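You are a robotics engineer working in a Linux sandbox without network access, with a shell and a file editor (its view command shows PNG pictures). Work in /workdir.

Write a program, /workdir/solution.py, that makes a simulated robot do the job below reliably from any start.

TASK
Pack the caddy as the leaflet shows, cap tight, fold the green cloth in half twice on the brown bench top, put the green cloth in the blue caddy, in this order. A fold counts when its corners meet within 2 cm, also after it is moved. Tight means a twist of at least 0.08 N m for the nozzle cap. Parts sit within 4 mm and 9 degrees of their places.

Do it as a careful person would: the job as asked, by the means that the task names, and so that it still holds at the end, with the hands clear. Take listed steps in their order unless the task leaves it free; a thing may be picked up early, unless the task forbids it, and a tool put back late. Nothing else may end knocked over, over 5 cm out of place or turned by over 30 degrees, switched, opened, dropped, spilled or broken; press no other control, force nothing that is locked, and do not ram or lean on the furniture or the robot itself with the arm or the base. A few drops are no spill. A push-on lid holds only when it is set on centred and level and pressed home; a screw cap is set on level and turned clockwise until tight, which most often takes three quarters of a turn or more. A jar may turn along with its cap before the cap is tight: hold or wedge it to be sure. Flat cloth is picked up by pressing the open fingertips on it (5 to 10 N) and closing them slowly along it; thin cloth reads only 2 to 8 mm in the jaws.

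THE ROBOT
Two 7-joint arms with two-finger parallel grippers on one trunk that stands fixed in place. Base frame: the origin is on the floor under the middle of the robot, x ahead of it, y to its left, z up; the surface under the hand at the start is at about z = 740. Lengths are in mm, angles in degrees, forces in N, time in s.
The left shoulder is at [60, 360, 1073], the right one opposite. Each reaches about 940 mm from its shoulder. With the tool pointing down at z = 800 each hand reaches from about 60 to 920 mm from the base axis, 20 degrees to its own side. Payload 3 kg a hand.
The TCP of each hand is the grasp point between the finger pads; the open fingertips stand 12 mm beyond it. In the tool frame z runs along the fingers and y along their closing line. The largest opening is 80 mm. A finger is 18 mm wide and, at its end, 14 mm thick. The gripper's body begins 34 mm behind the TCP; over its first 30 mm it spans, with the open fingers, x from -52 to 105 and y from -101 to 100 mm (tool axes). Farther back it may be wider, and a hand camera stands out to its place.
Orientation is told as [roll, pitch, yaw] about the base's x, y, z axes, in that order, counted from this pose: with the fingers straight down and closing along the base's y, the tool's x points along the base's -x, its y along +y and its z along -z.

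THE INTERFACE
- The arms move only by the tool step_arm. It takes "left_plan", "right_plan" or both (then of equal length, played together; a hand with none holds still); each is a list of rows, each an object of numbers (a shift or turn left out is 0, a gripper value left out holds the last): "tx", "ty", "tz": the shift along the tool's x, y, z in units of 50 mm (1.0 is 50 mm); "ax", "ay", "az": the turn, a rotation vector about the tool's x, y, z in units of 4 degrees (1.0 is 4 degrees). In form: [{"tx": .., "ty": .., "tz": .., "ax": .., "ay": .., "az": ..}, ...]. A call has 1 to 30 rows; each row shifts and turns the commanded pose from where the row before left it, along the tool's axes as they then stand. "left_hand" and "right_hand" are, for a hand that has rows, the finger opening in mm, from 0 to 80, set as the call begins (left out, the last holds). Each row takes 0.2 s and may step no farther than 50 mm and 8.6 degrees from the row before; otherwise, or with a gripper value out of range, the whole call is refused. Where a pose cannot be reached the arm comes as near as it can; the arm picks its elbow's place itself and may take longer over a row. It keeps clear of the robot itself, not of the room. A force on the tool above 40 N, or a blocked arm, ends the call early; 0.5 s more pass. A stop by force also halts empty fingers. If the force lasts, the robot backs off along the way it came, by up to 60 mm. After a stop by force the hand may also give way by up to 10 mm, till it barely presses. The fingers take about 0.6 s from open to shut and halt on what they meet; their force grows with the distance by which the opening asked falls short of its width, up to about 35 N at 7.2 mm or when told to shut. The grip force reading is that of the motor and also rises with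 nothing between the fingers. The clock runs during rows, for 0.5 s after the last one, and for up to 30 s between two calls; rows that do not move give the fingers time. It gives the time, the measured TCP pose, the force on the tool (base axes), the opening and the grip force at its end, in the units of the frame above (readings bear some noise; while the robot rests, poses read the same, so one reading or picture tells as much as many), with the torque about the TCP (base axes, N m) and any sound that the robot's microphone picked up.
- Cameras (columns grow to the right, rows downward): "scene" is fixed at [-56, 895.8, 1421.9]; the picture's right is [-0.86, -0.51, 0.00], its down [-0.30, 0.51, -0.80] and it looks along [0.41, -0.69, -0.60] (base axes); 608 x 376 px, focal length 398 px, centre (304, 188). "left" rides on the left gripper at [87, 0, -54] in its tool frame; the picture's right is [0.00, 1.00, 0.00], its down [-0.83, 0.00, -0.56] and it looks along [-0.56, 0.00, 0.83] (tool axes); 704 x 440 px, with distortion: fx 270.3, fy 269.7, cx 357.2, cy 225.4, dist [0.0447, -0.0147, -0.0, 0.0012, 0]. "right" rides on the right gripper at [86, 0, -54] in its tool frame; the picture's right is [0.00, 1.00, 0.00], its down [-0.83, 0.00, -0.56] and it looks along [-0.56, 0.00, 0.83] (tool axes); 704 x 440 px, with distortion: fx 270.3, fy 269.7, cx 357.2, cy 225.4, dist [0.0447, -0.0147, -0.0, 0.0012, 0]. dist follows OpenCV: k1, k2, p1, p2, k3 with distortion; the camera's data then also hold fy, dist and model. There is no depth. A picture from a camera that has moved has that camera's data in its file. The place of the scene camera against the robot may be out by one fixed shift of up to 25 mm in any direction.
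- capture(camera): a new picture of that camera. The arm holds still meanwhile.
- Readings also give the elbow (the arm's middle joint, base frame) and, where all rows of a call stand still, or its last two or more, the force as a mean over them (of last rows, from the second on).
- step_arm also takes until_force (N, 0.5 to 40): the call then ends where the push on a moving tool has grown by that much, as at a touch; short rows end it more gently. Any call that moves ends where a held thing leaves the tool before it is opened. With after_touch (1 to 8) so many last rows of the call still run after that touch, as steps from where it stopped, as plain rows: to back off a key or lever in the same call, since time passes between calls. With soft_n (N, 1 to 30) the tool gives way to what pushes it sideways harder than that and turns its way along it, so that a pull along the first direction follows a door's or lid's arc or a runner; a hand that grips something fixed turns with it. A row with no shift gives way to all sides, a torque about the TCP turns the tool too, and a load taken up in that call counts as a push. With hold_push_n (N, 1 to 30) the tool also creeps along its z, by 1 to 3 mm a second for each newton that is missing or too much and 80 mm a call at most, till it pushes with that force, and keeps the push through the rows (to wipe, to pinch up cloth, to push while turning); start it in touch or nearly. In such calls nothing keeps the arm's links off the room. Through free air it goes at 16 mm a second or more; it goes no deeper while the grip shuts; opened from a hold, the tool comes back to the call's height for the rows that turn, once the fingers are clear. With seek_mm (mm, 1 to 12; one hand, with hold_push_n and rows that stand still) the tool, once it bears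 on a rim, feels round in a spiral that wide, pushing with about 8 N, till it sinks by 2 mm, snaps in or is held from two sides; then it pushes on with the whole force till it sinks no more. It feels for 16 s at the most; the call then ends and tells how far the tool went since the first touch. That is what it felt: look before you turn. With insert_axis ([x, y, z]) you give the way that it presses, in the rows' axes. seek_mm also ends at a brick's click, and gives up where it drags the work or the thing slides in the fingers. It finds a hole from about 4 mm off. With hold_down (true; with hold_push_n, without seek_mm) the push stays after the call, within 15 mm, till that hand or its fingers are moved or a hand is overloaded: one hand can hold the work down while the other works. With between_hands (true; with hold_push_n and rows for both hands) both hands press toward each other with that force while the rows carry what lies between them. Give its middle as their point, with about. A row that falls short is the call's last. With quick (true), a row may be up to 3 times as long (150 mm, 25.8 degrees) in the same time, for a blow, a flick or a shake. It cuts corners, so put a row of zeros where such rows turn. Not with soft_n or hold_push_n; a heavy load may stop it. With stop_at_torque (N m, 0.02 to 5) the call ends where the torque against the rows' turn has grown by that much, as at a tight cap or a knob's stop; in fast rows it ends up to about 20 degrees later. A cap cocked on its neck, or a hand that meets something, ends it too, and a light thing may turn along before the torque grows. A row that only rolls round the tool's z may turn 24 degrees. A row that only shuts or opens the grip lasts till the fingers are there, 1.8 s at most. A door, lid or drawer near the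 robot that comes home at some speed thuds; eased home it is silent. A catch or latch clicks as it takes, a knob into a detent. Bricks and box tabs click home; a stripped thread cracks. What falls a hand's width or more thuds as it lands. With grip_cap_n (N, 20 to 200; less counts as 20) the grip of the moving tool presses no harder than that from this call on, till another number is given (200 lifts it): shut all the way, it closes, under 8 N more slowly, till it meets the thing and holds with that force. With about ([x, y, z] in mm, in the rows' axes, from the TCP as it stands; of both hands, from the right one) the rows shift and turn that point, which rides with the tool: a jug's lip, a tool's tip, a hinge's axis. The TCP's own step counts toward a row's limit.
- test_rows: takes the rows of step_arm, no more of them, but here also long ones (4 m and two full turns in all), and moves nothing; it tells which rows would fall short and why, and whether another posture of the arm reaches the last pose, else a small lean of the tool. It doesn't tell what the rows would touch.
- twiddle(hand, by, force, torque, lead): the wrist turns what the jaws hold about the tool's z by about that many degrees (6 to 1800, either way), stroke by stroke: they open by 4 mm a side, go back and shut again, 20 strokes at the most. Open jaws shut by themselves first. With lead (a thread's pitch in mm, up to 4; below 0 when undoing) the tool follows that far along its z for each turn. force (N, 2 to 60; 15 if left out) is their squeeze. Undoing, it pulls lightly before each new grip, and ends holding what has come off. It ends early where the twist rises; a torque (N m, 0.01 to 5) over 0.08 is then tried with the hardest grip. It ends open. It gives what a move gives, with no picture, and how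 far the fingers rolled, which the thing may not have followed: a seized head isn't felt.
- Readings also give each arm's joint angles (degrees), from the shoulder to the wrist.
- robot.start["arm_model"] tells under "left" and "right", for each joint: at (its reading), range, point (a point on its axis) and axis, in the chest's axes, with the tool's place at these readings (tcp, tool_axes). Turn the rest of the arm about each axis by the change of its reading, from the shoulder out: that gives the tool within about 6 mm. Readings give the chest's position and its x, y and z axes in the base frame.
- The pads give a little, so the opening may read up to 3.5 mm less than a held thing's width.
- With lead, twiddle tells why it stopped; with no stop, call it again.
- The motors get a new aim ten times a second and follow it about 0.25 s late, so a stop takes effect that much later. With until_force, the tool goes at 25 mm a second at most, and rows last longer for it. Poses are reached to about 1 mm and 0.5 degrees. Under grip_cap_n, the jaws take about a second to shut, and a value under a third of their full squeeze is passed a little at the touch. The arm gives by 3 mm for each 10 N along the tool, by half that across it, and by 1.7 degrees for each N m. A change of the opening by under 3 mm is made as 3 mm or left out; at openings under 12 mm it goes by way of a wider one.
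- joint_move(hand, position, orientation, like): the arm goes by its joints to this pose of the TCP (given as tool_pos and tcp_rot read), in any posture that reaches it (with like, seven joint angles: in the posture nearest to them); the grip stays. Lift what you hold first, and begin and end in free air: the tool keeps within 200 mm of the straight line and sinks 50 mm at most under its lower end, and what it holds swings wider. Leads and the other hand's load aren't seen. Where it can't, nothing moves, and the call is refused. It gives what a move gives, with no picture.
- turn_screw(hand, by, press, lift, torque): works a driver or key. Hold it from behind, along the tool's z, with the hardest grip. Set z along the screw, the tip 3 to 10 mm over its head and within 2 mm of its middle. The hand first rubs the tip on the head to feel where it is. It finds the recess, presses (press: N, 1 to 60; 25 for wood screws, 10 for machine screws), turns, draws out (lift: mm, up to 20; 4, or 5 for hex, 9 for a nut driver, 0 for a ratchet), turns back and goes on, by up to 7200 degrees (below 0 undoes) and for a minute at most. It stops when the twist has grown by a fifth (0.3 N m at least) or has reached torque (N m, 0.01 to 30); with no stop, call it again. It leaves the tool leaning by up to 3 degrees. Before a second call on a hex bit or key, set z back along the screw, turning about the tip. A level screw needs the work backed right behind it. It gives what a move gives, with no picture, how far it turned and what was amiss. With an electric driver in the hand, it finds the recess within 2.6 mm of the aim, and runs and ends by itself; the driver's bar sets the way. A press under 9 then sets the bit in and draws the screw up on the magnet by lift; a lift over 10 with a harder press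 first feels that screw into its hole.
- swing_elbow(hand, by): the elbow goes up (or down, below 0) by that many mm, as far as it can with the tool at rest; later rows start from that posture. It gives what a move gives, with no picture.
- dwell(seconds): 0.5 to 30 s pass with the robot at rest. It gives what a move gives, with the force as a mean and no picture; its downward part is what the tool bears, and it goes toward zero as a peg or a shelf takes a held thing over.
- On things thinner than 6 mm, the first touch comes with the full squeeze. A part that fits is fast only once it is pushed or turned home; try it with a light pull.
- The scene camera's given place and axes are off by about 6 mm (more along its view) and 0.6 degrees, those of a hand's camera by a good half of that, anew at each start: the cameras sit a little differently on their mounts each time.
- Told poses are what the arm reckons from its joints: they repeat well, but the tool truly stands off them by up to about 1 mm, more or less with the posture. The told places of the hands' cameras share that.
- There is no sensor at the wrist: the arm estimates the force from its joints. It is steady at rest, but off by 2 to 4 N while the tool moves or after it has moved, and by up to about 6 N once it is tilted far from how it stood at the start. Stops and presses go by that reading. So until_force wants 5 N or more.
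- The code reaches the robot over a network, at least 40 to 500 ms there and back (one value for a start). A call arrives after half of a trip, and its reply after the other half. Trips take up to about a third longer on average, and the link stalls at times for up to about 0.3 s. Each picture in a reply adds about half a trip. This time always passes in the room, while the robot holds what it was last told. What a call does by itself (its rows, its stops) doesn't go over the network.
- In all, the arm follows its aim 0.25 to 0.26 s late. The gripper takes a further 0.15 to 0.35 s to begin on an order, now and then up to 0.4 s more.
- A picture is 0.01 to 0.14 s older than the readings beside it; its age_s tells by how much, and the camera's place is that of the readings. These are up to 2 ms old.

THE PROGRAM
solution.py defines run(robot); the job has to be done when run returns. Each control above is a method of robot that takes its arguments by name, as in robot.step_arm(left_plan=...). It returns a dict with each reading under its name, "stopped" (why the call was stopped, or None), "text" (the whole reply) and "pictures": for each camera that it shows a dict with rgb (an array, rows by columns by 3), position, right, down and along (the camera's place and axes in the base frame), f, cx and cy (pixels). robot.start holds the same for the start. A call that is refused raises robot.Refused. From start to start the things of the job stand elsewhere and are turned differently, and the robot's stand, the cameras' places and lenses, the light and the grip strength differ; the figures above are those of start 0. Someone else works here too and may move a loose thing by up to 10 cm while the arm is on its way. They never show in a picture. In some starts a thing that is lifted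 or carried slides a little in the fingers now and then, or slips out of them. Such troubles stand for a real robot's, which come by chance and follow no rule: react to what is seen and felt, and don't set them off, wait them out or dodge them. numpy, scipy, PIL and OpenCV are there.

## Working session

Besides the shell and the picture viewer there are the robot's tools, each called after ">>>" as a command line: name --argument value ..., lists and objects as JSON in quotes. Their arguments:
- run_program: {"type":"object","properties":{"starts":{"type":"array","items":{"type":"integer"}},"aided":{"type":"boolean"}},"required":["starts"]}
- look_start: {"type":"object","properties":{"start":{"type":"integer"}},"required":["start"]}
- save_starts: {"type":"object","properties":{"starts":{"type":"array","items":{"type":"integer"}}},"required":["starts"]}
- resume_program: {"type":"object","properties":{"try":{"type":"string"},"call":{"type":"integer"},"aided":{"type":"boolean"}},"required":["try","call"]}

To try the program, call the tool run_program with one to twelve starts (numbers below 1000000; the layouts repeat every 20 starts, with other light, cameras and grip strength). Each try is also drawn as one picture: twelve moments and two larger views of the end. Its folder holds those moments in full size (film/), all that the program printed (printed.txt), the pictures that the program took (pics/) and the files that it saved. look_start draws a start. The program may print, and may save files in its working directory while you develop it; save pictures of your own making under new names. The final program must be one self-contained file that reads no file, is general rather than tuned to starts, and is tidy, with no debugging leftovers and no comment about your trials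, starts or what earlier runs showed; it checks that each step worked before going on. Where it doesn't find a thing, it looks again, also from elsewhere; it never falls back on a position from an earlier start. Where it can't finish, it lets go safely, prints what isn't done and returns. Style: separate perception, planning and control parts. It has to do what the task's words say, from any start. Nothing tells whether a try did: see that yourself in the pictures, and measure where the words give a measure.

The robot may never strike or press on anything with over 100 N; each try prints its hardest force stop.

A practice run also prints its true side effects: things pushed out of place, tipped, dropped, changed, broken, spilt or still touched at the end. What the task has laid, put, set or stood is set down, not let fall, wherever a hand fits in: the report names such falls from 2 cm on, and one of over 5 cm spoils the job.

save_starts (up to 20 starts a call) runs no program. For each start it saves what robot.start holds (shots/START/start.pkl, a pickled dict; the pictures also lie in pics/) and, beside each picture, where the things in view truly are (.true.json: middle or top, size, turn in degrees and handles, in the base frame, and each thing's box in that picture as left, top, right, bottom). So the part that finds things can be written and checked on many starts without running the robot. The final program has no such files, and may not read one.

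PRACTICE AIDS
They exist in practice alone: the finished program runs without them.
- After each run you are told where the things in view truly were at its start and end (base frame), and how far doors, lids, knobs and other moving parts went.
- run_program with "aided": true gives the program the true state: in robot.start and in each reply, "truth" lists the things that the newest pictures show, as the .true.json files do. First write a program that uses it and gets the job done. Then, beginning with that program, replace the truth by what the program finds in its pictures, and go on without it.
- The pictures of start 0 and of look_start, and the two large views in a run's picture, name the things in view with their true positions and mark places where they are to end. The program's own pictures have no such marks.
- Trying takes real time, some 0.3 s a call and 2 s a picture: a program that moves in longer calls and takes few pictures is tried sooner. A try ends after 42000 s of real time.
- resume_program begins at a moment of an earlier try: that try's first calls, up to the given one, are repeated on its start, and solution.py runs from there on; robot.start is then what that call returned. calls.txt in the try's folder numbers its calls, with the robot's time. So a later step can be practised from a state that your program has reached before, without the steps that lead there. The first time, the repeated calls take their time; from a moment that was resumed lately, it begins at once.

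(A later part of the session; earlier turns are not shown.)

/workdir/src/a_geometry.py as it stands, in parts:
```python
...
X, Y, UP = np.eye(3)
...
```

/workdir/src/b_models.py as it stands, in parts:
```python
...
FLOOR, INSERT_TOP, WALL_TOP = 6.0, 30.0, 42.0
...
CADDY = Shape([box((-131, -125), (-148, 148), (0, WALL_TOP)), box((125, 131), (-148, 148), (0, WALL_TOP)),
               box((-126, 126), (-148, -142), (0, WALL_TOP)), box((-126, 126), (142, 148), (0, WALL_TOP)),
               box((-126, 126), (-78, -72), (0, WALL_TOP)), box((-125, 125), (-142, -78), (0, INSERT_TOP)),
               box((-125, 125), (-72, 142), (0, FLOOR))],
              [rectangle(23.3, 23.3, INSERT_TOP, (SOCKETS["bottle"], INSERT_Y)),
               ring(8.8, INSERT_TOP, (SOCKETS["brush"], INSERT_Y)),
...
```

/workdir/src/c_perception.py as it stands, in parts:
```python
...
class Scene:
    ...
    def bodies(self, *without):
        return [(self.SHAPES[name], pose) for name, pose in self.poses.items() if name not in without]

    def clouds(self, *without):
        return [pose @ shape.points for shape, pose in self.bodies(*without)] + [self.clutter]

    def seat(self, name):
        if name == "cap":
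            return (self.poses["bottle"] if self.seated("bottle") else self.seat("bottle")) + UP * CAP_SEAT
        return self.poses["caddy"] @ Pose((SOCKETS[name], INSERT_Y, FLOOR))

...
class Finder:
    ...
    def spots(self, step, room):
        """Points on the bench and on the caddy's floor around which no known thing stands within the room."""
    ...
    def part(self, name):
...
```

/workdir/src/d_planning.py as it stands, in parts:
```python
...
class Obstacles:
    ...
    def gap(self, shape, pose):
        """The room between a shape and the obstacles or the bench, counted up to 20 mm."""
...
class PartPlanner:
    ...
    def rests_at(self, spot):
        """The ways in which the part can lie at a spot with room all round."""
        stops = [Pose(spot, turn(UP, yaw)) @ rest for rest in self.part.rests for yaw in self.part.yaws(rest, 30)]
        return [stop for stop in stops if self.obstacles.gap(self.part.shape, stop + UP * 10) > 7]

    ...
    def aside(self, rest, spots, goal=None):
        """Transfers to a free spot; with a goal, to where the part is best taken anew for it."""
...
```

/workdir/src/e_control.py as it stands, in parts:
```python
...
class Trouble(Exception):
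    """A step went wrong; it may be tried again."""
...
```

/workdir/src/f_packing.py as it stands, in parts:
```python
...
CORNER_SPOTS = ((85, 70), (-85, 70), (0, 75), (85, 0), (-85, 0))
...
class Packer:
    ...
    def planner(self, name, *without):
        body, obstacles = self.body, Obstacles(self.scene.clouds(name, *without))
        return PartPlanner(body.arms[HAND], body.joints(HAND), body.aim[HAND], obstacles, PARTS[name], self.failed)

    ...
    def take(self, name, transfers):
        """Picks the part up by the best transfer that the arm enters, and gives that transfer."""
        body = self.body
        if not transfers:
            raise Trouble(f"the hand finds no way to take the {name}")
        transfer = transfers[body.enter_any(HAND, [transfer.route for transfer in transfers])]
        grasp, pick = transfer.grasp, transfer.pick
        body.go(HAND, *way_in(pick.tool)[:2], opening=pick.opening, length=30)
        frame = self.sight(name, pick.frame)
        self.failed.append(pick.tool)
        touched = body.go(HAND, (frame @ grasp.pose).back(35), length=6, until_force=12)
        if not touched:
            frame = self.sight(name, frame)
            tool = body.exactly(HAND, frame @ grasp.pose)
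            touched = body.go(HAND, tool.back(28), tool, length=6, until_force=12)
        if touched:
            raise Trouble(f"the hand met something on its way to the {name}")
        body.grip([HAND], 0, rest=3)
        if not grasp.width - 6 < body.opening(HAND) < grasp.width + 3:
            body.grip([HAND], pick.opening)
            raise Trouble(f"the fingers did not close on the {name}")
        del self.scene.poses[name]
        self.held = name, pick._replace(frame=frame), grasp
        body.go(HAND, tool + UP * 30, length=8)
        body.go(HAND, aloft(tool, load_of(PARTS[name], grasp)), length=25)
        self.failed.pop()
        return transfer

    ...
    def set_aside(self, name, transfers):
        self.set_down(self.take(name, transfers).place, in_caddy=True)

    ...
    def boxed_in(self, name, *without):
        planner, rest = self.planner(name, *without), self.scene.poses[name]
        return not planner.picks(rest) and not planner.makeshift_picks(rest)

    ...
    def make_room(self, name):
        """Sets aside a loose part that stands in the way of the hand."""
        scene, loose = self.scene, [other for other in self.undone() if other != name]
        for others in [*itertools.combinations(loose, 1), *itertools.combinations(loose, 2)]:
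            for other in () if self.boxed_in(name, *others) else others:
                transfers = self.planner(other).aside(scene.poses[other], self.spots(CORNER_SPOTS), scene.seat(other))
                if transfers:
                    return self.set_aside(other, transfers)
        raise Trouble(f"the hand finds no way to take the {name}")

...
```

```bash
cd /workdir && cat /tmp/a.txt /tmp/b.txt; cat dev/e27.py; wc dev/lib1.py dev/lib2.py dev/lib3.py
```

```text
208 True [] cap c27 w30(29,0)(105,-90) | bru c16 w16(-76,-50)(-134,-50) | >>fir c12 w40(0,-10)(0,-10) 55s
209 True [] >>cap c41 w16(-180,0)(179,0) | cap c26 w30(90,0)(89,-90) | bru c16 w16(-75,-50)(-135,-50) | fir c17 w12(-138,-60)(-90,-60) | sec c18 w40(-67,-20)(0,-20) 85s
210 True [] cap c45 w30(65,-30)(-45,60) | bru c16 w16(-76,-50)(-135,-50) | fir c20 w40(100,20)(0,20) 71s
211 True [] >>cap c33 w40(40,0)(87,0) | cap c26 w30(0,0)(104,-90) | bru c16 w16(-42,-50)(104,-50) | fir c20 w40(99,-20)(179,-20) 88s
212 True [] cap c36 w30(-156,-10)(150,80) | bru c17 w16(-31,-60)(105,-60) | fir c27 w12(-89,-70)(90,-70) 60s
213 True [] cap c29 w30(144,0)(149,-90) | bru c16 w16(-42,-50)(104,-50) | >>fir c16 w40(-149,0)(-180,0) 52s
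214 True [] cap c26 w30(159,0)(134,-90) | bru c17 w16(-74,-50)(-135,-50) 42s
215 True [] cap c32 w30(-153,0)(150,-90) | bru c16 w16(-42,-50)(105,-50) 67s
216 True [] cap c18 w30(115,-20)(149,70) | bru c17 w16(-44,-50)(104,-50) | fir c27 w12(6,-50)(89,-50) 41s
SH={'left':P(60,360,0),'right':P(60,-360,0)}
def enter(b,h,way,q=None):
    if q is None:
        r=b.arm[h].best_posture(way) or b.arm[h].best_posture(way[:1]); q=r[0][1]; print('plan',h,round(r[0][0],1),q.round().astype(int),'->',r[0][2][1][-1].round().astype(int))
    p,R=way[0]
    for k in range(3):
        try: b.last=b.r.joint_move(hand=h,position=p.tolist(),orientation=rpy(R).tolist(),like=q.tolist()); break
        except b.r.Refused as e:
            print('REFUSED',e)
            if k==2: raise SystemExit
            c,Q,_,_=b.arm[h].chain(q*.6+.4*np.array(b.last[h+'_joint angles'])); c[2]=max(c[2],950)
            try: b.last=b.r.joint_move(hand=h,position=c.tolist(),orientation=rpy(Q).tolist(),like=(q*.6+.4*np.array(b.last[h+'_joint angles'])).tolist())
            except b.r.Refused as e: print('REFUSED mid',e)
    b.cmd[h]=b.pose(h); b.show(h,b.cmd[h][0]-p)
def park(b,h): enter(b,h,[(P(480,560,1000) if h=='left' else P(480,-120,1000),tool(0))])
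def spin(b,s,e,T,y0,over=0):
    h='left' if min(np.linalg.norm(flat(v)-SH['left']) for v in (s,e))>=400 else 'right'
    o='left' if h=='right' else 'right'
    if b.cmd[o][0][2]<990: park(b,o)
    mid=ang(s-SH[h])+(-45 if h=='left' else 45); y0=(y0+T/2-mid+90)%180-90+mid-T/2
    m=P(min(max(s[0],e[0]),e[0]+55),e[1],0); To=T+np.sign(T)*over; n=int(abs(T)//15+1)
    way=lambda z:[(P(*(s+(m-s)*k/n)[:2],z),tool(y0+To*k/n)) for k in range(1,n+1)]+[(P(e[0],e[1],z),tool(y0+T))]
    enter(b,h,[(P(s[0],s[1],820),tool(y0)),(P(s[0],s[1],764),tool(y0))]+way(756))
    b.move({h:[(P(s[0],s[1],764),tool(y0))]},grip=78)
    touch(b,[h]); z=b.cmd[h][0][2]
    b.move({h:[b.cmd[h]]*2+way(z)},step=14,hold_push_n=6)
    b.shift([h],UP*130); return h
PSI={'left':81,'right':81}; YW=[30]
def edge_way(edge,y,h,z=747):
    psi=81 if h=="left" or edge>320 else 82.5 if edge>270 else 86; R=edge_pose(psi*SG[h],20,SG[h]); x=edge-18-2*(psi-81)
    return [(P(x,y-SG[h]*66,842),R),(P(x,y-SG[h]*62,z),R),(P(x,y,z),R)]
def fold_way(p0,R,h,pull,L):
    R1=tool(-90*SG[h],-45); R3=turn([0,1,0],-10)@R1
    return [(p0+[dx-pull,-SG[h]*3*k,dz],turn(UP,YW[0]*y*(h=='right'))@slerp(R,R1,k)) for dx,dz,k,y in [(0,82,0,0),(35,88,.3,.7),(95,95,1,1),(L*.45,115,1,.8),(L-110,55,1,.2),(L-50,18,1,0)]]+[(p0+[L-pull,0,18],R3),(p0+[L-50-pull,0,130],R3)]
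def carry_way(p0,R,h,cx,y2):
    R1=tool(-90*SG[h],-45); R2=tool(-90*SG[h],-32 if h=='right' else -45)
    return [(p0+[dx,-SG[h]*3*k,dz],turn(UP,YW[0]*y*(h=='right'))@slerp(R,R1,k)) for dx,dz,k,y in [(0,82,0,0),(35,90,.3,.7),(100,130,1,1),(160,245,1,.8)]]+[(P(cx+x,y2,z),R2) for x,z in [(95,997),(108,951),(85,926),(25,860),(-30,802),(-55,778),(-95,778),(-100,810),(-40,900)]]
def choose(b,cx,cy,kind,W,L=0):
    best=None
    for yl in range(int(max(cy+230+W,250)),int(cy+560),15):
        for pull in ((0,35,70) if kind=='fold' and cx>500 else (0,)):
            w={h:edge_way(cx-175,yl-22 if h=='left' else yl-W+22,h) for h in H}
            c=pull*.05+best_pair(b.arm,{h:w[h]+(fold_way(*w[h][-1],h,pull,L) if kind=='fold' else carry_way(*w[h][-1],h,cx,cy+47-SG[h]*61)) for h in H})[0]
            if best is None or c<best[0]: best=c,yl,pull
        if yl>best[1]+45 and best[0]<900: break
    print('CHOOSE',kind,best); return best[1:]
def clamp3(b,r,l,edge,tag,rest,z=747,deep=22):
    w={h:edge_way(edge,c[1]+SG[h]*deep,h,z) for h,c in (('right',r),('left',l))}
    c,q,g=best_pair(b.arm,{h:w[h]+rest(*w[h][-1],h) for h in H}); print('pair',c,q,g)
    if q is None: c,q,g=best_pair(b.arm,w); print('pair',c,q,g)
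    for h in ('right','left'): enter(b,h,w[h],q[h])
    b.move({h:[w[h][1]] for h in H},grip=80,step=16)
    b.move({h:[w[h][2]] for h in H},step=20); see(b,tag+'0',H); b.grip(H,0,n=4)
    print('CLAMP',[b.last[h+'_grip_width'] for h in H]); see(b,tag+'1',H)
    if min(b.last[h+'_grip_width'] for h in H)<1: raise SystemExit
    return {h:rest(*w[h][-1],h) for h in H}
def fold1_ways(pts,R,u,mid,head,out,L):
    """pts: pinch points; u: direction right->left; crease ends at mid along head"""
    W=np.linalg.norm(pts['left']-pts['right']); T=turn(UP,head-ang(u)); ax=np.cross(UP,out); w={}
    for h in H:
        e=mid-SG[h]*dirv(head)*W/2-out*10; s=e-out*(L-5)
        w[h]=[(pts[h]+UP*z,R[h]) for z in (850,762,740+L+25)]+[(s+out*d+UP*(740+z),turn(ax,t)@T@R[h]) for d,z,t in [(-25,L+22,0),(15,L-8,0),(L*.5+5,L*.5+8,4),(L-32,47,8),(L-5,25,8)]]+[(e+out*5+UP*875,T@R[h])]
    return w
def plan_fold1(b,c,cx,cy,B):
    A_,B_,C_,D_=map(flat,c); o=(A_+B_+C_+D_)/4; best=None
    u=(C_+D_-A_-B_)/2 if B else (A_+D_-B_-C_)/2; hw=np.linalg.norm(u)/2-20; u=unit(u); pts={h:o-SG[h]*u*hw for h in H}; th=ang(u)
    if B:
        for tr in (-18,0,25):
            for tl in (0,25):
                for xc in {max(cx+35,500),max(cx+35,480)}:
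                    w=fold1_ways(pts,{'right':tool(th+180,-tr),'left':tool(th,-tl)},u,P(xc,cy+365,0),0,P(0,1,0),162); r=best_pair(b.arm,w); k=r[0]+(abs(tr)+tl)*.1
                    if best is None or k<best[0]: best=k,r[1],w,(tr,tl,xc,r[2])
    else:
        for tr in (0,18):
            for xa in (max(590,cx+50),570):
                w=fold1_ways(pts,{'right':tool(th,-tr),'left':tool(th)},u,P(xa,cy+360,0),90,P(1,0,0),202); r=best_pair(b.arm,w); k=r[0]+tr*.2+(xa==570)*5
                if best is None or k<best[0]: best=k,r[1],w,(tr,xa,r[2])
    print('PLAN1',round(best[0]),best[1],best[3]); return best[1:3]
def run(robot):
    b=Bot(robot); adopt(b); n=start_no()//20; b.arm={h:Arm(robot.start,h) for h in H}
    cx,cy=LAY[start_no()%20]; edge=cx-175; OV=29+3*(edge<270); B=n%2==0; W,L=(160,400) if B else (200,320); v=n//2
    own=lambda: np.array(find(b.last['truth'],'green cloth')[0]['own_corners'])
    near=lambda g: unroll(outline(b)[np.argmin(np.linalg.norm(flat(outline(b))-g,axis=1))],edge)
    if STAGE<2:
        q,w=plan_fold1(b,cloth(robot.start),cx,cy,B)
        for h in H: enter(b,h,w[h],q[h])
        b.move({h:[w[h][1]] for h in H},grip=50); touch(b,H); b.grip(H,0,n=4,hold_push_n=8); print('PINCH',[b.last[h+'_grip_width'] for h in H])
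        for k in range(2):
            bad=[h for h in H if b.last[h+'_grip_width']<1]
            if bad: b.shift(bad,UP*12); b.grip(bad,60,n=2); touch(b,bad); b.grip(bad,0,n=4,hold_push_n=8); print('PINCH again',[b.last[h+'_grip_width'] for h in H])
        b.move({h:w[h][2:4] for h in H},step=30,rest=2); b.move({h:w[h][4:8] for h in H},step=20); b.grip(H,60,n=2)
        b.move({h:[(b.cmd[h][0]+UP*30,b.cmd[h][1]),w[h][8]] for h in H})
        c=see(b,'a2',H); print('FOLD1',*((c[1]-c[0],c[2]-c[3]) if B else (c[1]-c[2],c[0]-c[3])))
    yl,pull=choose(b,cx,cy,'fold',W,L)
    side=-1 if B or v%2 else 1
    if STAGE<3:
        A_,B_,C_,D_=map(flat,own()); u=unit(C_+D_-A_-B_ if B else A_+D_-B_-C_); s=(A_+B_+C_+D_)/4+np.cross(u,UP)*(-80 if B else 100)
        if B: h=spin(b,s-u*30,P(edge-OV+170,yl-80,0),-ang(u),ang(u),0)
        else: h=spin(b,s,P(edge-OV+160,yl-100,0),(0 if side>0 else 180)-ang(u),ang(u),5)
        see(b,'b',[h])
    if STAGE<4:
        c=own(); i=np.argsort(c[:,0]); K=unroll(c[i[:2]].mean(0),edge); E=near(K-[0,side*(W-2),0]); print('EDGE',K-[edge,0,0],E-[edge,0,0],yl,flat(c[i[2:]].mean(0))-K,'droop',c[i[:2],2])
        hk='left' if side>0 else 'right'
        w=clamp3(b,*([E,K][::side]),edge,'c',lambda p,R,h:fold_way(p,R,h,pull,L)); hem=b.cmd[hk][0][0]-own()[i[:2],0].mean(); ins=SG[hk]*(b.cmd[hk][0][1]-own()[i[:2],1].mean()); print('hem',hem,'ins',ins)
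        b.move({h:w[h][:5] for h in H},step=22); Wh=b.cmd['left'][0][1]-b.cmd['right'][0][1]; back=hem+[24,18,30][v%3]
        for k in range(2):
            see(b,'d%d'%k,[hk]); K2=flat(own()[i[2:]].mean(0)); E2=near(K2-[0,side*(W-2),0]); u=unit(K2-E2)*side; inw=np.cross(u,UP); th=ang(u)-90; print('far',K2,E2)
            if abs(th)>8: u=P(0,1,0); inw=P(1,0,0); th=0
            R1={h:tool(-90*SG[h]+th,-45) for h in H}
            b.move({h:[(K2-side*u*(ins-3+Wh*(h!=hk))-inw*(back+8*(k==0))+UP*(770 if k==0 else 765),R1[h])] for h in H},step=18,rest=1)
        see(b,'d2',[hk]); b.grip(H,18,n=2); state(b,'open'); R3={h:turn(u,-10)@R1[h] for h in H}
        b.move({h:[(b.cmd[h][0]+inw*50,R3[h]),(b.cmd[h][0]+inw*50+UP*30,R3[h]),(b.cmd[h][0]+UP*130,R3[h])] for h in H},step=15)
        c=see(b,'d3',[hk]); print('FOLD2',spread(c),(c-c[i[2]])[i].round().tolist())
    if spread(own())>32: return
    yl,pull=choose(b,cx,cy,'carry',160)
    if STAGE<5:
        K=flat(own().mean(0))
        if B: E=near(K+[0,158,0]); u=unit(E-K); s=(K+E)/2-np.cross(u,UP)*100; T=270-ang(u)
        else: N=near(K-[160,0,0]); u=unit(K-N); s=(K+N)/2+np.cross(u,UP)*100*side; T=90*side-ang(u)
        h=spin(b,s,P(edge-OV+100,yl-80,0),T,ang(u),3); see(b,'e',[h])
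    sd=1 if B else side
    K=unroll(own().mean(0),edge); E=near(K-[0,158*sd,0]); print('EDGE',E-[edge,0,0],K-[edge,0,0],'spread',spread(own()),'droop',own()[:,2])
    w=clamp3(b,*([E,K][::sd]),edge,'f',lambda p,R,h:carry_way(p,R,h,cx,cy+47-SG[h]*(abs(K-E)[1]-38)/2),z=749); print('spread',spread(own()))
    b.move({h:w[h][:5] for h in H},step=24,rest=2); see(b,'g0',['scene','left'])
    b.move({h:w[h][5:10] for h in H},step=20,rest=1)
    see(b,'g1',['left']); b.grip(['right'],18,n=2); b.grip(['left'],18,n=2)
    b.move({h:w[h][10:] for h in H},step=15)
    c=see(b,'g2',['left']); print('FINAL',spread(c),(c-[cx,cy+35,0]).tolist())
   89   375  5225 dev/lib1.py
   96   389  5697 dev/lib2.py
   42   177  3011 dev/lib3.py
  227   941 13933 total
```

```bash
cd /workdir && cat dev/lib2.py dev/lib3.py; grep -n 'def ' dev/lib1.py dev/kin.py | cut -c1-150
```

```text
def tool(yaw,tilt=0,roll=0):
    """tilt about the closing line (positive: leans toward its camera's side); roll: lean toward tool +y"""
    R=rot(0,0,yaw); R=turn(R[:,1],-tilt)@R; return turn(R[:,0],roll)@R
def yaw_to(b,h,p,yaw,tilt=0):
    y0,t0=b.yaw[h],b.tilt[h]; p0=b.cmd[h][0]; b.yaw[h]=yaw; b.tilt[h]=tilt
    return [(p0+(p-p0)*k/6,tool(y0+(yaw-y0)*k/6,t0+(tilt-t0)*k/6)) for k in range(1,7)]
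def fly(b,h,p,yaw=None,tilt=None,**kw):
    return b.move({h:yaw_to(b,h,np.array(p,float),b.yaw[h] if yaw is None else yaw,b.tilt[h] if tilt is None else tilt)},**kw)
def touch(b,hs):
    for h in hs: b.go(h,b.cmd[h][0]-UP*25,step=1.5,until_force=5)
def pinch(b,spots,tag,op=40,F=7,z0=762,shut=0,**kw):
    hs=list(spots)
    b.move({h:yaw_to(b,h,np.array([*spots[h][0][:2],850.]),*spots[h][1:]) for h in hs},grip=op)
    b.move({h:[(np.array([*spots[h][0][:2],z]),b.cmd[h][1]) for z in (z0+20,z0)] for h in hs})
    touch(b,hs)
    b.grip(hs,shut,n=4,hold_push_n=F,**kw)
    print('PINCH',tag,[b.last[h+'_grip_width'] for h in hs])
    for k in range(2):
        bad=[h for h in hs if b.last[h+'_grip_width']<1]
        if not bad: break
        b.snap(bad[0],tag+'miss%d'%k); b.shift(bad,UP*12); b.grip(bad,op+10,n=2); touch(b,bad); b.grip(bad,shut,n=4,hold_push_n=F,**kw)
        print('PINCH again',[b.last[h+'_grip_width'] for h in hs])
def pair(b,poses,**kw):
    d=b.cmd['left'][0]-b.cmd['right'][0]; W=np.linalg.norm(d[:2]); a0=np.degrees(np.arctan2(d[1],d[0]))
    p0=b.cmd['right'][0]; ways={h:[] for h in H}; R={h:b.cmd[h][1] for h in H}; ap=a0
    for p,a in poses:
        p=np.array(p,float); n=int(max(1,np.ceil(abs(a-ap)/5)))
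        for k in range(1,n+1):
            q=p0+(p-p0)*k/n; ak=ap+(a-ap)*k/n; T=turn(UP,ak-a0)
            ways['right'].append((q,T@R['right'])); ways['left'].append((q+turn(UP,ak)@[W,0,0],T@R['left']))
        p0,ap=p,a
    for h in H: b.yaw[h]+=ap-a0
    b.move(ways,**kw)
def heading(b):
    d=b.cmd['left'][0]-b.cmd['right'][0]; return np.degrees(np.arctan2(d[1],d[0]))
def dirv(a): return np.array([np.cos(np.radians(a)),np.sin(np.radians(a)),0])
def ang(v): return np.degrees(np.arctan2(v[1],v[0]))
def mirror(P,Q):
    P=np.array(P)[:,:2]; Q=np.array(Q)[:,:2]; o=(P.mean(0)+Q.mean(0))/2
    zp=(P-o)@[1,1j]; zq=(Q-o)@[1,1j]; a=np.angle((zp*zq).sum())/2; n=np.array([-np.sin(a),np.cos(a),0])
    return np.array([*o,741]),n*np.sign(n[:2]@(Q-P).mean(0))
def spread(c): return round(np.linalg.norm(c[:,None]-c[None],axis=2).max(),1)
def see(b,tag,cams=('right',)):
    for c in cams: r=b.snap(c,tag+c[0])
    b.truth=r['truth']; return cloth(r,tag)
def state(b,tag):
    t=find(b.last['truth'],'green cloth')
    if not t: print('ST',tag,'unseen'); return
    c=np.array(t[0]['own_corners']); print('ST',tag,c.astype(int).tolist(),'spread',spread(c),'w',[b.last[h+'_grip_width'] for h in H]); return c
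def adopt(b):
    """yaw and tilt of the hands as they stand"""
    b.yaw={};b.tilt={}
    for h in H:
        R=b.cmd[h][1]; y=ang(R[:,1])-90; p=b.cmd[h][0]; az=ang(p-[60,360 if h=='left' else -360,0]); mid=az+(-45 if h=='left' else 45)
        b.yaw[h]=(y-mid+180)%360-180+mid; b.tilt[h]=np.degrees(np.arcsin(-R[2,0]))
def lay(b,hs,out,L,end,lean=8,zend=25,floor=740,drag=10,step=20):
    """hanging cloth of length L below the TCP; the first hand ends at end"""
    end=np.array([*end[:2],0.]); ax=np.cross(UP,out); start=end-out*(L-15+drag)
    off={h:(b.cmd[h][0]-b.cmd[hs[0]][0])*[1,1,0] for h in hs}; R={h:b.cmd[h][1] for h in hs}
    pts=[(-25,L+22,0),(15,L-8,0),(L*.5+drag/2,L*.5+8,lean/2),(L-42+drag,zend+22,lean),(L-15+drag,zend,lean)]
    b.move({h:[(start+out*s+UP*(floor+z)+off[h],turn(ax,t)@R[h]) for s,z,t in pts] for h in hs},step=step)
    return R
def letgo(b,hs,out,R,op=60):
    b.grip(hs,op,n=2)
    b.move({h:[(b.cmd[h][0]+out*5+UP*30,b.cmd[h][1]),(b.cmd[h][0]+out*5+UP*110,R[h])] for h in hs})
def edge_pose(psi,p,s):
    z=dirv(psi)*np.cos(np.radians(p))-UP*np.sin(np.radians(p)); y=s*(dirv(psi)*np.sin(np.radians(p))+UP*np.cos(np.radians(p)))
    return np.array([np.cross(y,z),y,z]).T
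def outline(b):
    t=find(b.last['truth'],'green cloth')[0]; return np.array(t['corners'])
def lean(yaw,x=0,y=0):
    """tool at this yaw whose wrist leans toward +x and +y by these angles"""
    return turn([0,1,0],x)@turn([-1,0,0],y)@rot(0,0,yaw)
def P(*a): return np.array(a,float)
def posture(b,h,p,R,d=0):
    """joint move to the pose, with the arm's plane turned by d from the wrist's bearing"""
    a=b.arm[h]; p=np.array(p,float); az=ang(p-210*R[:,2]-a.point[0]); q0=np.array(b.last[h+'_joint angles']); best=None
    for q5 in (0,80,-80):
        for q7 in (-140,-50,50):
            q=a.ik(p,R,[az+d,20,-d,125,q5,45,q7],free=range(1,7))
            if q is None: continue
            c=abs(q[2]+d)+abs(q[4])*.3-np.minimum(q-a.lo,a.hi-q).min()
            if best is None or c<best[0]: best=c,q
    q=best[1]; r=b.r.joint_move(hand=h,position=p.tolist(),orientation=rpy(R).tolist(),like=q.tolist())
    b.last=r; b.cmd[h]=b.pose(h); print('like',q.round().astype(int)); b.show(h,b.cmd[h][0]-p)
def drag(b,s,yaw,e,T=0,op=60,h='right'):
    b.move({h:[(P(s[0],s[1],830),tool(yaw)),(P(s[0],s[1],768),tool(yaw))]},grip=op)
    touch(b,[h]); z=b.cmd[h][0][2]
    b.move({h:[b.cmd[h]]*2+[(P(*(s+(e-s)*k/4)[:2],z),tool(yaw+T*k/4)) for k in range(1,5)]},step=14,hold_push_n=6)
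    b.shift([h],UP*80)
def clamp(b,K,edge,tag,z=749,deep=15,roll=45):
    R=lean(-5,0,-roll); x=edge-16
    b.move({'right':[(P(x,K-50,830),R),(P(x,K-50,z-5),R)]},grip=72)
    see(b,tag+'0')
    b.move({'right':[(P(x,K+deep,z-5),R),(P(x,K+deep,z),R)]},step=20); b.grip(['right'],0,n=4)
    print('CLAMP',b.last['right_grip_width']); return see(b,tag+'1')
SG={'right':1,'left':-1}
LAY=[(420,-60),(570,-110),(570,-110),(520,-110),(470,-160),(520,-160),(520,-60),(470,-210),(520,-110),(520,-210),(570,-210),(570,-210),(470,-110),(570,-160),(620,-160),(570,-60),(470,-110),(520,-210),(470,-110),(520,-160)]
def slerp(R,Q,t): return R@Rot.from_rotvec(Rot.from_matrix(R.T@Q).as_rotvec()*t).as_matrix()
def flat(v): return np.array(v,float)*[1,1,0]
def unroll(c,edge):
    c=np.array(c,float); 
    if c[2]<738: c[0]=edge-np.hypot(edge-c[0],741-c[2])
    return flat(c)
def settle(b,h,p,R,seed,d=None):
    a=b.arm[h]; seed=list(seed)
    if d is not None: seed[0]=ang(p-210*R[:,2]-a.point[0])+d; seed[2]=-d
    q=a.ik(p,R,seed,free=range(0 if d is None else 1,7),n=200)
    b.last=b.r.joint_move(hand=h,position=p.tolist(),orientation=rpy(R).tolist(),like=q.tolist()); b.cmd[h]=b.pose(h); print('like',q.round().astype(int)); b.show(h,b.cmd[h][0]-p)
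def slide(b,s,e,T,via=None):
    v=flat(s)-[60,-360,0]; r=np.linalg.norm(v); az=ang(v); t=float(np.clip((r-750)*.35,0,32)); y0=az+(180 if T<-45 else 0)
    if t==0: y0=-T
    R=lambda k: tool(y0+T*k,(-t if T<-45 else min(t,20))*max(0,1-k*1.5))
    if np.linalg.norm(flat(b.cmd['right'][0]-s))>80 or abs(T)>45: posture(b,'right',P(s[0],s[1],850),R(0),-15)
    b.move({'right':[(P(s[0],s[1],800),R(0)),(P(s[0],s[1],766),R(0))]},grip=72)
    touch(b,['right']); z=b.cmd['right'][0][2]; m=e if via is None else via
    b.move({'right':[b.cmd['right']]*2+[(P(*(s+(m-s)*k/6)[:2],z),R(k/6)) for k in range(1,7)]+([] if via is None else [(P(e[0],e[1],z),R(1))])},step=16,hold_push_n=6)
    b.shift(['right'],UP*80)
def to_edge(b,get,edge,yl,tag,over=28,tries=2):
    for k in range(tries+1):
        r,l=get(); W=np.linalg.norm(l-r); T=(90-ang(l-r)+180)%360-180; u=unit(l-r)
        print('EDGE',tag,r-[edge,0,0],l-[edge,yl,0],round(T,1))
        if max(abs(r[0]-edge+over),abs(l[0]-edge+over))<7 and abs(l[1]-yl)<25: return
        if k==tries: return
        if abs(l[1]-yl)<20 and abs(T)<10: yl=l[1]
        inw=np.cross(u,UP); ins=over+(22 if abs(T)<45 else 40); a=W/2 if edge>260 else 55; e=P(edge-over+ins,yl-W+a,0)
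        slide(b,r+u*a+inw*ins,e,T,e+[70,0,0] if abs(T)>45 else None); see(b,tag+str(k))
def clamp2(b,r,l,edge,tag,z=747,deep=22,p=20):
    y={'right':r[1],'left':l[1]}; R={h:edge_pose(82*SG[h],p,SG[h]) for h in H}; x=edge-16
    settle(b,'right',P(max(x,330),y['right']-70,870),R['right'],[42,20,5,135,130,40,-69],0)
    settle(b,'left',P(max(x,380),max(y['left']+70,480),880),R['left'],[38,6,-75,151,50,66,-67])
    b.move({h:[(P(x,y[h]-SG[h]*50,842),R[h]),(P(x,y[h]-SG[h]*40,z),R[h])] for h in H},grip=72)
    b.move({h:[(P(x,y[h]+SG[h]*deep,z),R[h])] for h in H},step=20); see(b,tag+'0',H); b.grip(H,0,n=4)
    print('CLAMP',[b.last[h+'_grip_width'] for h in H]); see(b,tag+'1',H)
    return R
def peel(b,R,R1,spread=0):
    p0={h:b.cmd[h][0] for h in H}
    b.move({h:[(p0[h]+[dx,-SG[h]*spread*k,dz],slerp(R[h],R1[h],k)) for dx,dz,k in [(0,82,0),(30,102,.5),(70,112,1),(105,115,1)]] for h in H},step=20)
dev/lib1.py:5:def rot(r,p,y): return Rot.from_euler('xyz',[r,p,y],degrees=True).as_matrix()@R0
dev/lib1.py:6:def rpy(R): return Rot.from_matrix(R@R0).as_euler('xyz',degrees=True)
dev/lib1.py:7:def turn(axis,deg): a=np.array(axis,float); return Rot.from_rotvec(a/np.linalg.norm(a)*np.radians(deg)).as_matrix()
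dev/lib1.py:8:def unit(v): v=np.array(v,float); return v/np.linalg.norm(v)
dev/lib1.py:11:def start_no():
dev/lib1.py:15:    def __init__(s,robot):
dev/lib1.py:17:    def pose(s,h): return np.array(s.last[h+'_tool_pos'],float), rot(*s.last[h+'_tcp_rot'])
dev/lib1.py:18:    def rows(s,ways,step=45,turn=8):
dev/lib1.py:32:    def move(s,ways,step=45,turn=8,grip=None,rest=0,**kw):
dev/lib1.py:50:    def go(s,h,p,R=None,**kw): return s.move({h:[(np.array(p,float),s.cmd[h][1] if R is None else R)]},**kw)
dev/lib1.py:51:    def shift(s,hs,d,**kw): return s.move({h:[(s.cmd[h][0]+d,s.cmd[h][1])] for h in hs},**kw)
dev/lib1.py:52:    def grip(s,hs,w,n=1,**kw): return s.move({h:[s.cmd[h]]*n for h in hs},grip=w,**kw)
dev/lib1.py:53:    def sync(s,r):
dev/lib1.py:56:    def show(s,h,err=None):
dev/lib1.py:59:    def snap(s,cam,name):
dev/lib1.py:64:def find(truth,name):
dev/lib1.py:68:def look_at(cam,target):
dev/lib1.py:73:def cloth(r,tag=''):
dev/lib1.py:81:def print(*a,**k): builtins.print(*a,file=_log,**k)
dev/lib1.py:82:def press(b,hs,F):
dev/kin.py:1:def rodrigues(a,t):
dev/kin.py:4:def rotvec(M):
dev/kin.py:8:    def __init__(s,start,h):
dev/kin.py:14:    def chain(s,q):
dev/kin.py:19:    def step(s,q,p,R,free=slice(None),damp=1e-4):
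dev/kin.py:23:    def ik(s,p,R,q,free=(0,1,2,3,4,5,6),n=40):
dev/kin.py:29:    def bones(s,q):
dev/kin.py:32:    def follow(s,q,way):
dev/kin.py:49:    def postures(s,p,R):
dev/kin.py:58:    def best_posture(s,way):
dev/kin.py:61:def gap(A,B): return np.linalg.norm(A[...,:,None,:]-B[...,None,:,:],axis=-1).min()
dev/kin.py:62:def best_pair(arm,ways):
```

```bash
cd /workdir && cat /tmp/a.txt; sed -n 28,80p dev/kin.py
```

```text
219 True ['bottle', 'cap', 'brush', 'pencil', 'first pad', 'second pad'] >>bot c13 w44(-119,-40)(-90,-40) | >>bot c13 w44(-90,-40)(-90,-40) | >>bot c13 w44(-90,-40)(-90,-40) | >>bot c13 w44(-90,-40)(-90,-40) | >>bot c13 w44(-90,-40)(-90,-40) | >>bot c13 w44(-90,-40)(-90,-40) | >>bot c13 w44(-90,-40)(-90,-40) | >>bot c13 w44(-90,-40)(-90,-40) | >>bot c13 w44(-90,-40)(-90,-40) | >>bot c13 w44(-90,-40)(-90,-40) | >>bot c13 w44(-90,-40)(-90,-40) | >>bot c13 w44(-90,-40)(-90,-40) | >>bot c13 w44(-90,-40)(-90,-40) | >>bot c13 w44(-90,-40)(-90,-40) 786s
            q=np.clip(q+d*min(1,30/np.abs(d).max()),s.lo,s.hi)
    def bones(s,q):
        c,R,pts,ax=s.chain(q); t=np.linspace(0,1,5)[:,None]; k=[pts[0]-UP*300,pts[0],pts[3],pts[4]]
        return np.vstack([a+(b-a)*t[:-1] for a,b in zip(k,k[1:])]+[pts[4],c-R[:,2]*207,c-R[:,2]*140])
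    def follow(s,q,way):
        """joint path along the way; cost"""
        p0,R0,_,_=s.chain(q); cost=0; qs=[]; margin=25; speed=0; stuck=0
        for p,R in way:
            v=rotvec(R0.T@R); a=np.linalg.norm(v); n=int(max(1,np.linalg.norm(p-p0)/25,np.degrees(a)/6))
            for t in np.arange(1,n+1)/n:
                pt=p0+(p-p0)*t; Rt=R0@rodrigues(v/max(a,1e-9),a*t); q0=q; free=np.ones(7,bool)
                if np.linalg.norm((pt+Rt@[100,0,-68]-s.point[0])[:2])<113: return None
                for it in range(7):
                    d,e,pts=s.step(q,pt,Rt,free)
                    if e<2e-3: break
                    free&=(q+d>s.lo)&(q+d<s.hi); q=np.clip(q+d,s.lo,s.hi)
                else: return None
                margin=min(margin,np.minimum(q-s.lo,s.hi-q).min()); speed=max(speed,np.abs(q-q0).max()); stuck+=not free.all()
                cost=max(cost,max(0,1200-pts[3,2])/15+max(0,q[3]*-1+50)/2)
            p0,R0=p,R; qs.append(q)
        return cost+stuck*2+max(0,12-margin)*2-margin*.2+max(0,speed-12)*.7,qs,margin,speed
    def postures(s,p,R):
        az=ang(p-210*R[:,2]-s.point[0]); out=[]
        for q3 in (0,-20,20,-40,40,-60,60,-80):
            for q5 in (0,110,-110):
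                q=np.array([az-q3*.7,25,q3,125,q5,50,0.]); Q=s.chain(q)[1]; x=Q.T@R[:,0]
                q[6]=(np.degrees(np.arctan2(x[1],x[0]))+225)%360-225
                q=s.ik(p,R,np.clip(q,s.lo,s.hi),free=(0,1,3,4,5,6))
                if q is not None and all(np.abs(q-o).max()>5 for o in out): out.append(q)
        return out
    def best_posture(s,way):
        res=[(r[0]+abs(q[2])*.03,q,r) for q in s.postures(*way[0]) for r in [s.follow(q,way)] if r]
        return sorted(res,key=lambda r:r[0])
def gap(A,B): return np.linalg.norm(A[...,:,None,:]-B[...,None,:,:],axis=-1).min()
def best_pair(arm,ways):
    opt={}
    for h in ('right','left'):
        opt[h]=[(c,q,np.array([arm[h].bones(k) for k in r[1]])) for c,q,r in arm[h].best_posture(ways[h])]
        if not opt[h]: return 999,None,0
    return min(((a[0]+b[0]+max(0,190-g)/2+500*(g<135),{'left':a[1],'right':b[1]},g) for a in opt['left'] for b in opt['right'] for g in [gap(a[2],b[2])]),key=lambda r:r[0])
```

```bash
cd /workdir && kill -- -$(cat /tmp/bash_jobs.1000/90d6fbad0e20/pid); cat /tmp/a.txt | tail -n +2; cat > dev/sub.py <<'EOF'
def sub(f,a,b):
    s=open(f).read(); assert s.count(a)==1,(f,a[:60],s.count(a)); open(f,'w').write(s.replace(a,b))
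A,B,C,D,E,F,G,Z=['/workdir/src/%s.py'%n for n in('a_geometry','b_models','c_perception','d_planning','e_control','f_packing','g_folding','z_run')]
def between(f,a,b,new):
    s=open(f).read(); i=s.index(a); j=s.index(b,i) if b else len(s); open(f,'w').write(s[:i]+new+s[j:])
EOF
python3 - <<'EOF'
exec(open('/workdir/dev/sub.py').read())
sub(C,'''        return [pose @ shape.points for shape, pose in self.bodies(*without)] + [self.clutter]''',
'''        """Points on all that stands above the bench and the caddy's floor."""
        return [pose @ shape.points[(shape is not CADDY) | (np.abs(shape.points[:, 2] - FLOOR) > 0.1)]
                for shape, pose in self.bodies(*without)] + [self.clutter]''')
sub(D,"self.obstacles.gap(self.part.shape, stop + UP * 10) > 7]","self.obstacles.gap(self.part.shape, stop + UP * 4) > 7]")
between(F,"        for others in [*itertools.comb","        raise Trouble(f\"the hand finds no way to take the {name}\")\n\n    def step",'''        blockers = [other for other in loose if not self.boxed_in(name, other)]
        for pair in itertools.combinations(loose, 2):
            blockers = blockers or (() if self.boxed_in(name, *pair) else pair)
        for other in blockers:
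            transfers = self.planner(other).aside(scene.poses[other], self.spots(CORNER_SPOTS), scene.seat(other))
            if transfers:
                return self.set_aside(other, transfers)
''')
EOF
export OMP_NUM_THREADS=1 OPENBLAS_NUM_THREADS=1
(timeout 500 python3 dev/t11.py 219 200 201 202 > /tmp/a.txt 2>&1 &  timeout 500 python3 dev/t11.py 203 204 205 206 207 > /tmp/b.txt 2>&1; wait); cat /tmp/a.txt /tmp/b.txt
```

```text
200 False ['brush', 'pencil', 'first pad', 'second pad'] cap c21 w30(96,20)(90,-70) | FAIL KeyError('brush') 23s
219 True ['brush', 'pencil', 'first pad', 'second pad'] >>bru c70 w16(-89,-80)(-90,10) | >>cap c27 w31(-80,0)(-45,0) | cap c17 w30(-180,20)(149,-70) | >>bru c31 w16(90,0)(90,0) | >>bru c23 w16(90,0)(90,0) | >>bru c23 w16(90,0)(90,0) | >>bru c23 w16(90,0)(90,0) | >>bru c23 w16(90,0)(90,0) | >>bru c23 w16(90,0)(90,0) | >>bru c23 w16(90,0)(90,0) | >>bru c23 w16(90,0)(90,0) | >>bru c23 w16(90,0)(90,0) 171s
200 False ['brush', 'pencil', 'first pad', 'second pad'] cap c21 w30(96,20)(90,-70) | FAIL KeyError('brush') 23s
201 True [] >>cap c25 w42(-180,-15)(159,-15) | cap c18 w30(90,0)(119,-90) | bru c16 w16(-74,-50)(-135,-50) 103s
202 True [] >>cap c33 w33(20,15)(86,15) | cap c21 w30(120,-40)(90,50) | bru c16 w16(-44,-50)(105,-50) | fir c19 w12(-89,-50)(-89,-50) 104s
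203 True [] >>cap c22 w41(-10,0)(10,0) | cap c18 w30(90,0)(105,-90) | bru c16 w16(-74,-50)(-134,-50) | fir c17 w12(-89,-60)(-89,-60) 95s
204 True [] cap c21 w30(25,-30)(150,60) | bru c17 w16(-45,-50)(105,-50) | fir c19 w12(7,-50)(90,-50) 43s
205 True [] >>bot c13 w44(-76,-40)(-90,-40) | >>cap c30 w32(-180,15)(171,15) | cap c17 w30(150,20)(150,-70) | bru c16 w16(-42,-50)(105,-50) | fir c27 w12(60,-50)(90,-50) 118s
206 True ['second pad'] cap c18 w30(45,20)(90,-70) | bru c16 w16(-29,-60)(150,-60) | fir c16 w40(67,-20)(-179,-20) | >>sec c33 w40(111,0)(90,0) | >>sec c29 w40(90,0)(90,0) | >>sec c29 w40(90,0)(90,0) | >>sec c29 w40(90,0)(90,0) | >>sec c29 w40(90,0)(90,0) | >>sec c29 w40(90,0)(90,0) | >>sec c29 w40(90,0)(90,0) | >>sec c29 w40(90,0)(90,0) 161s
```

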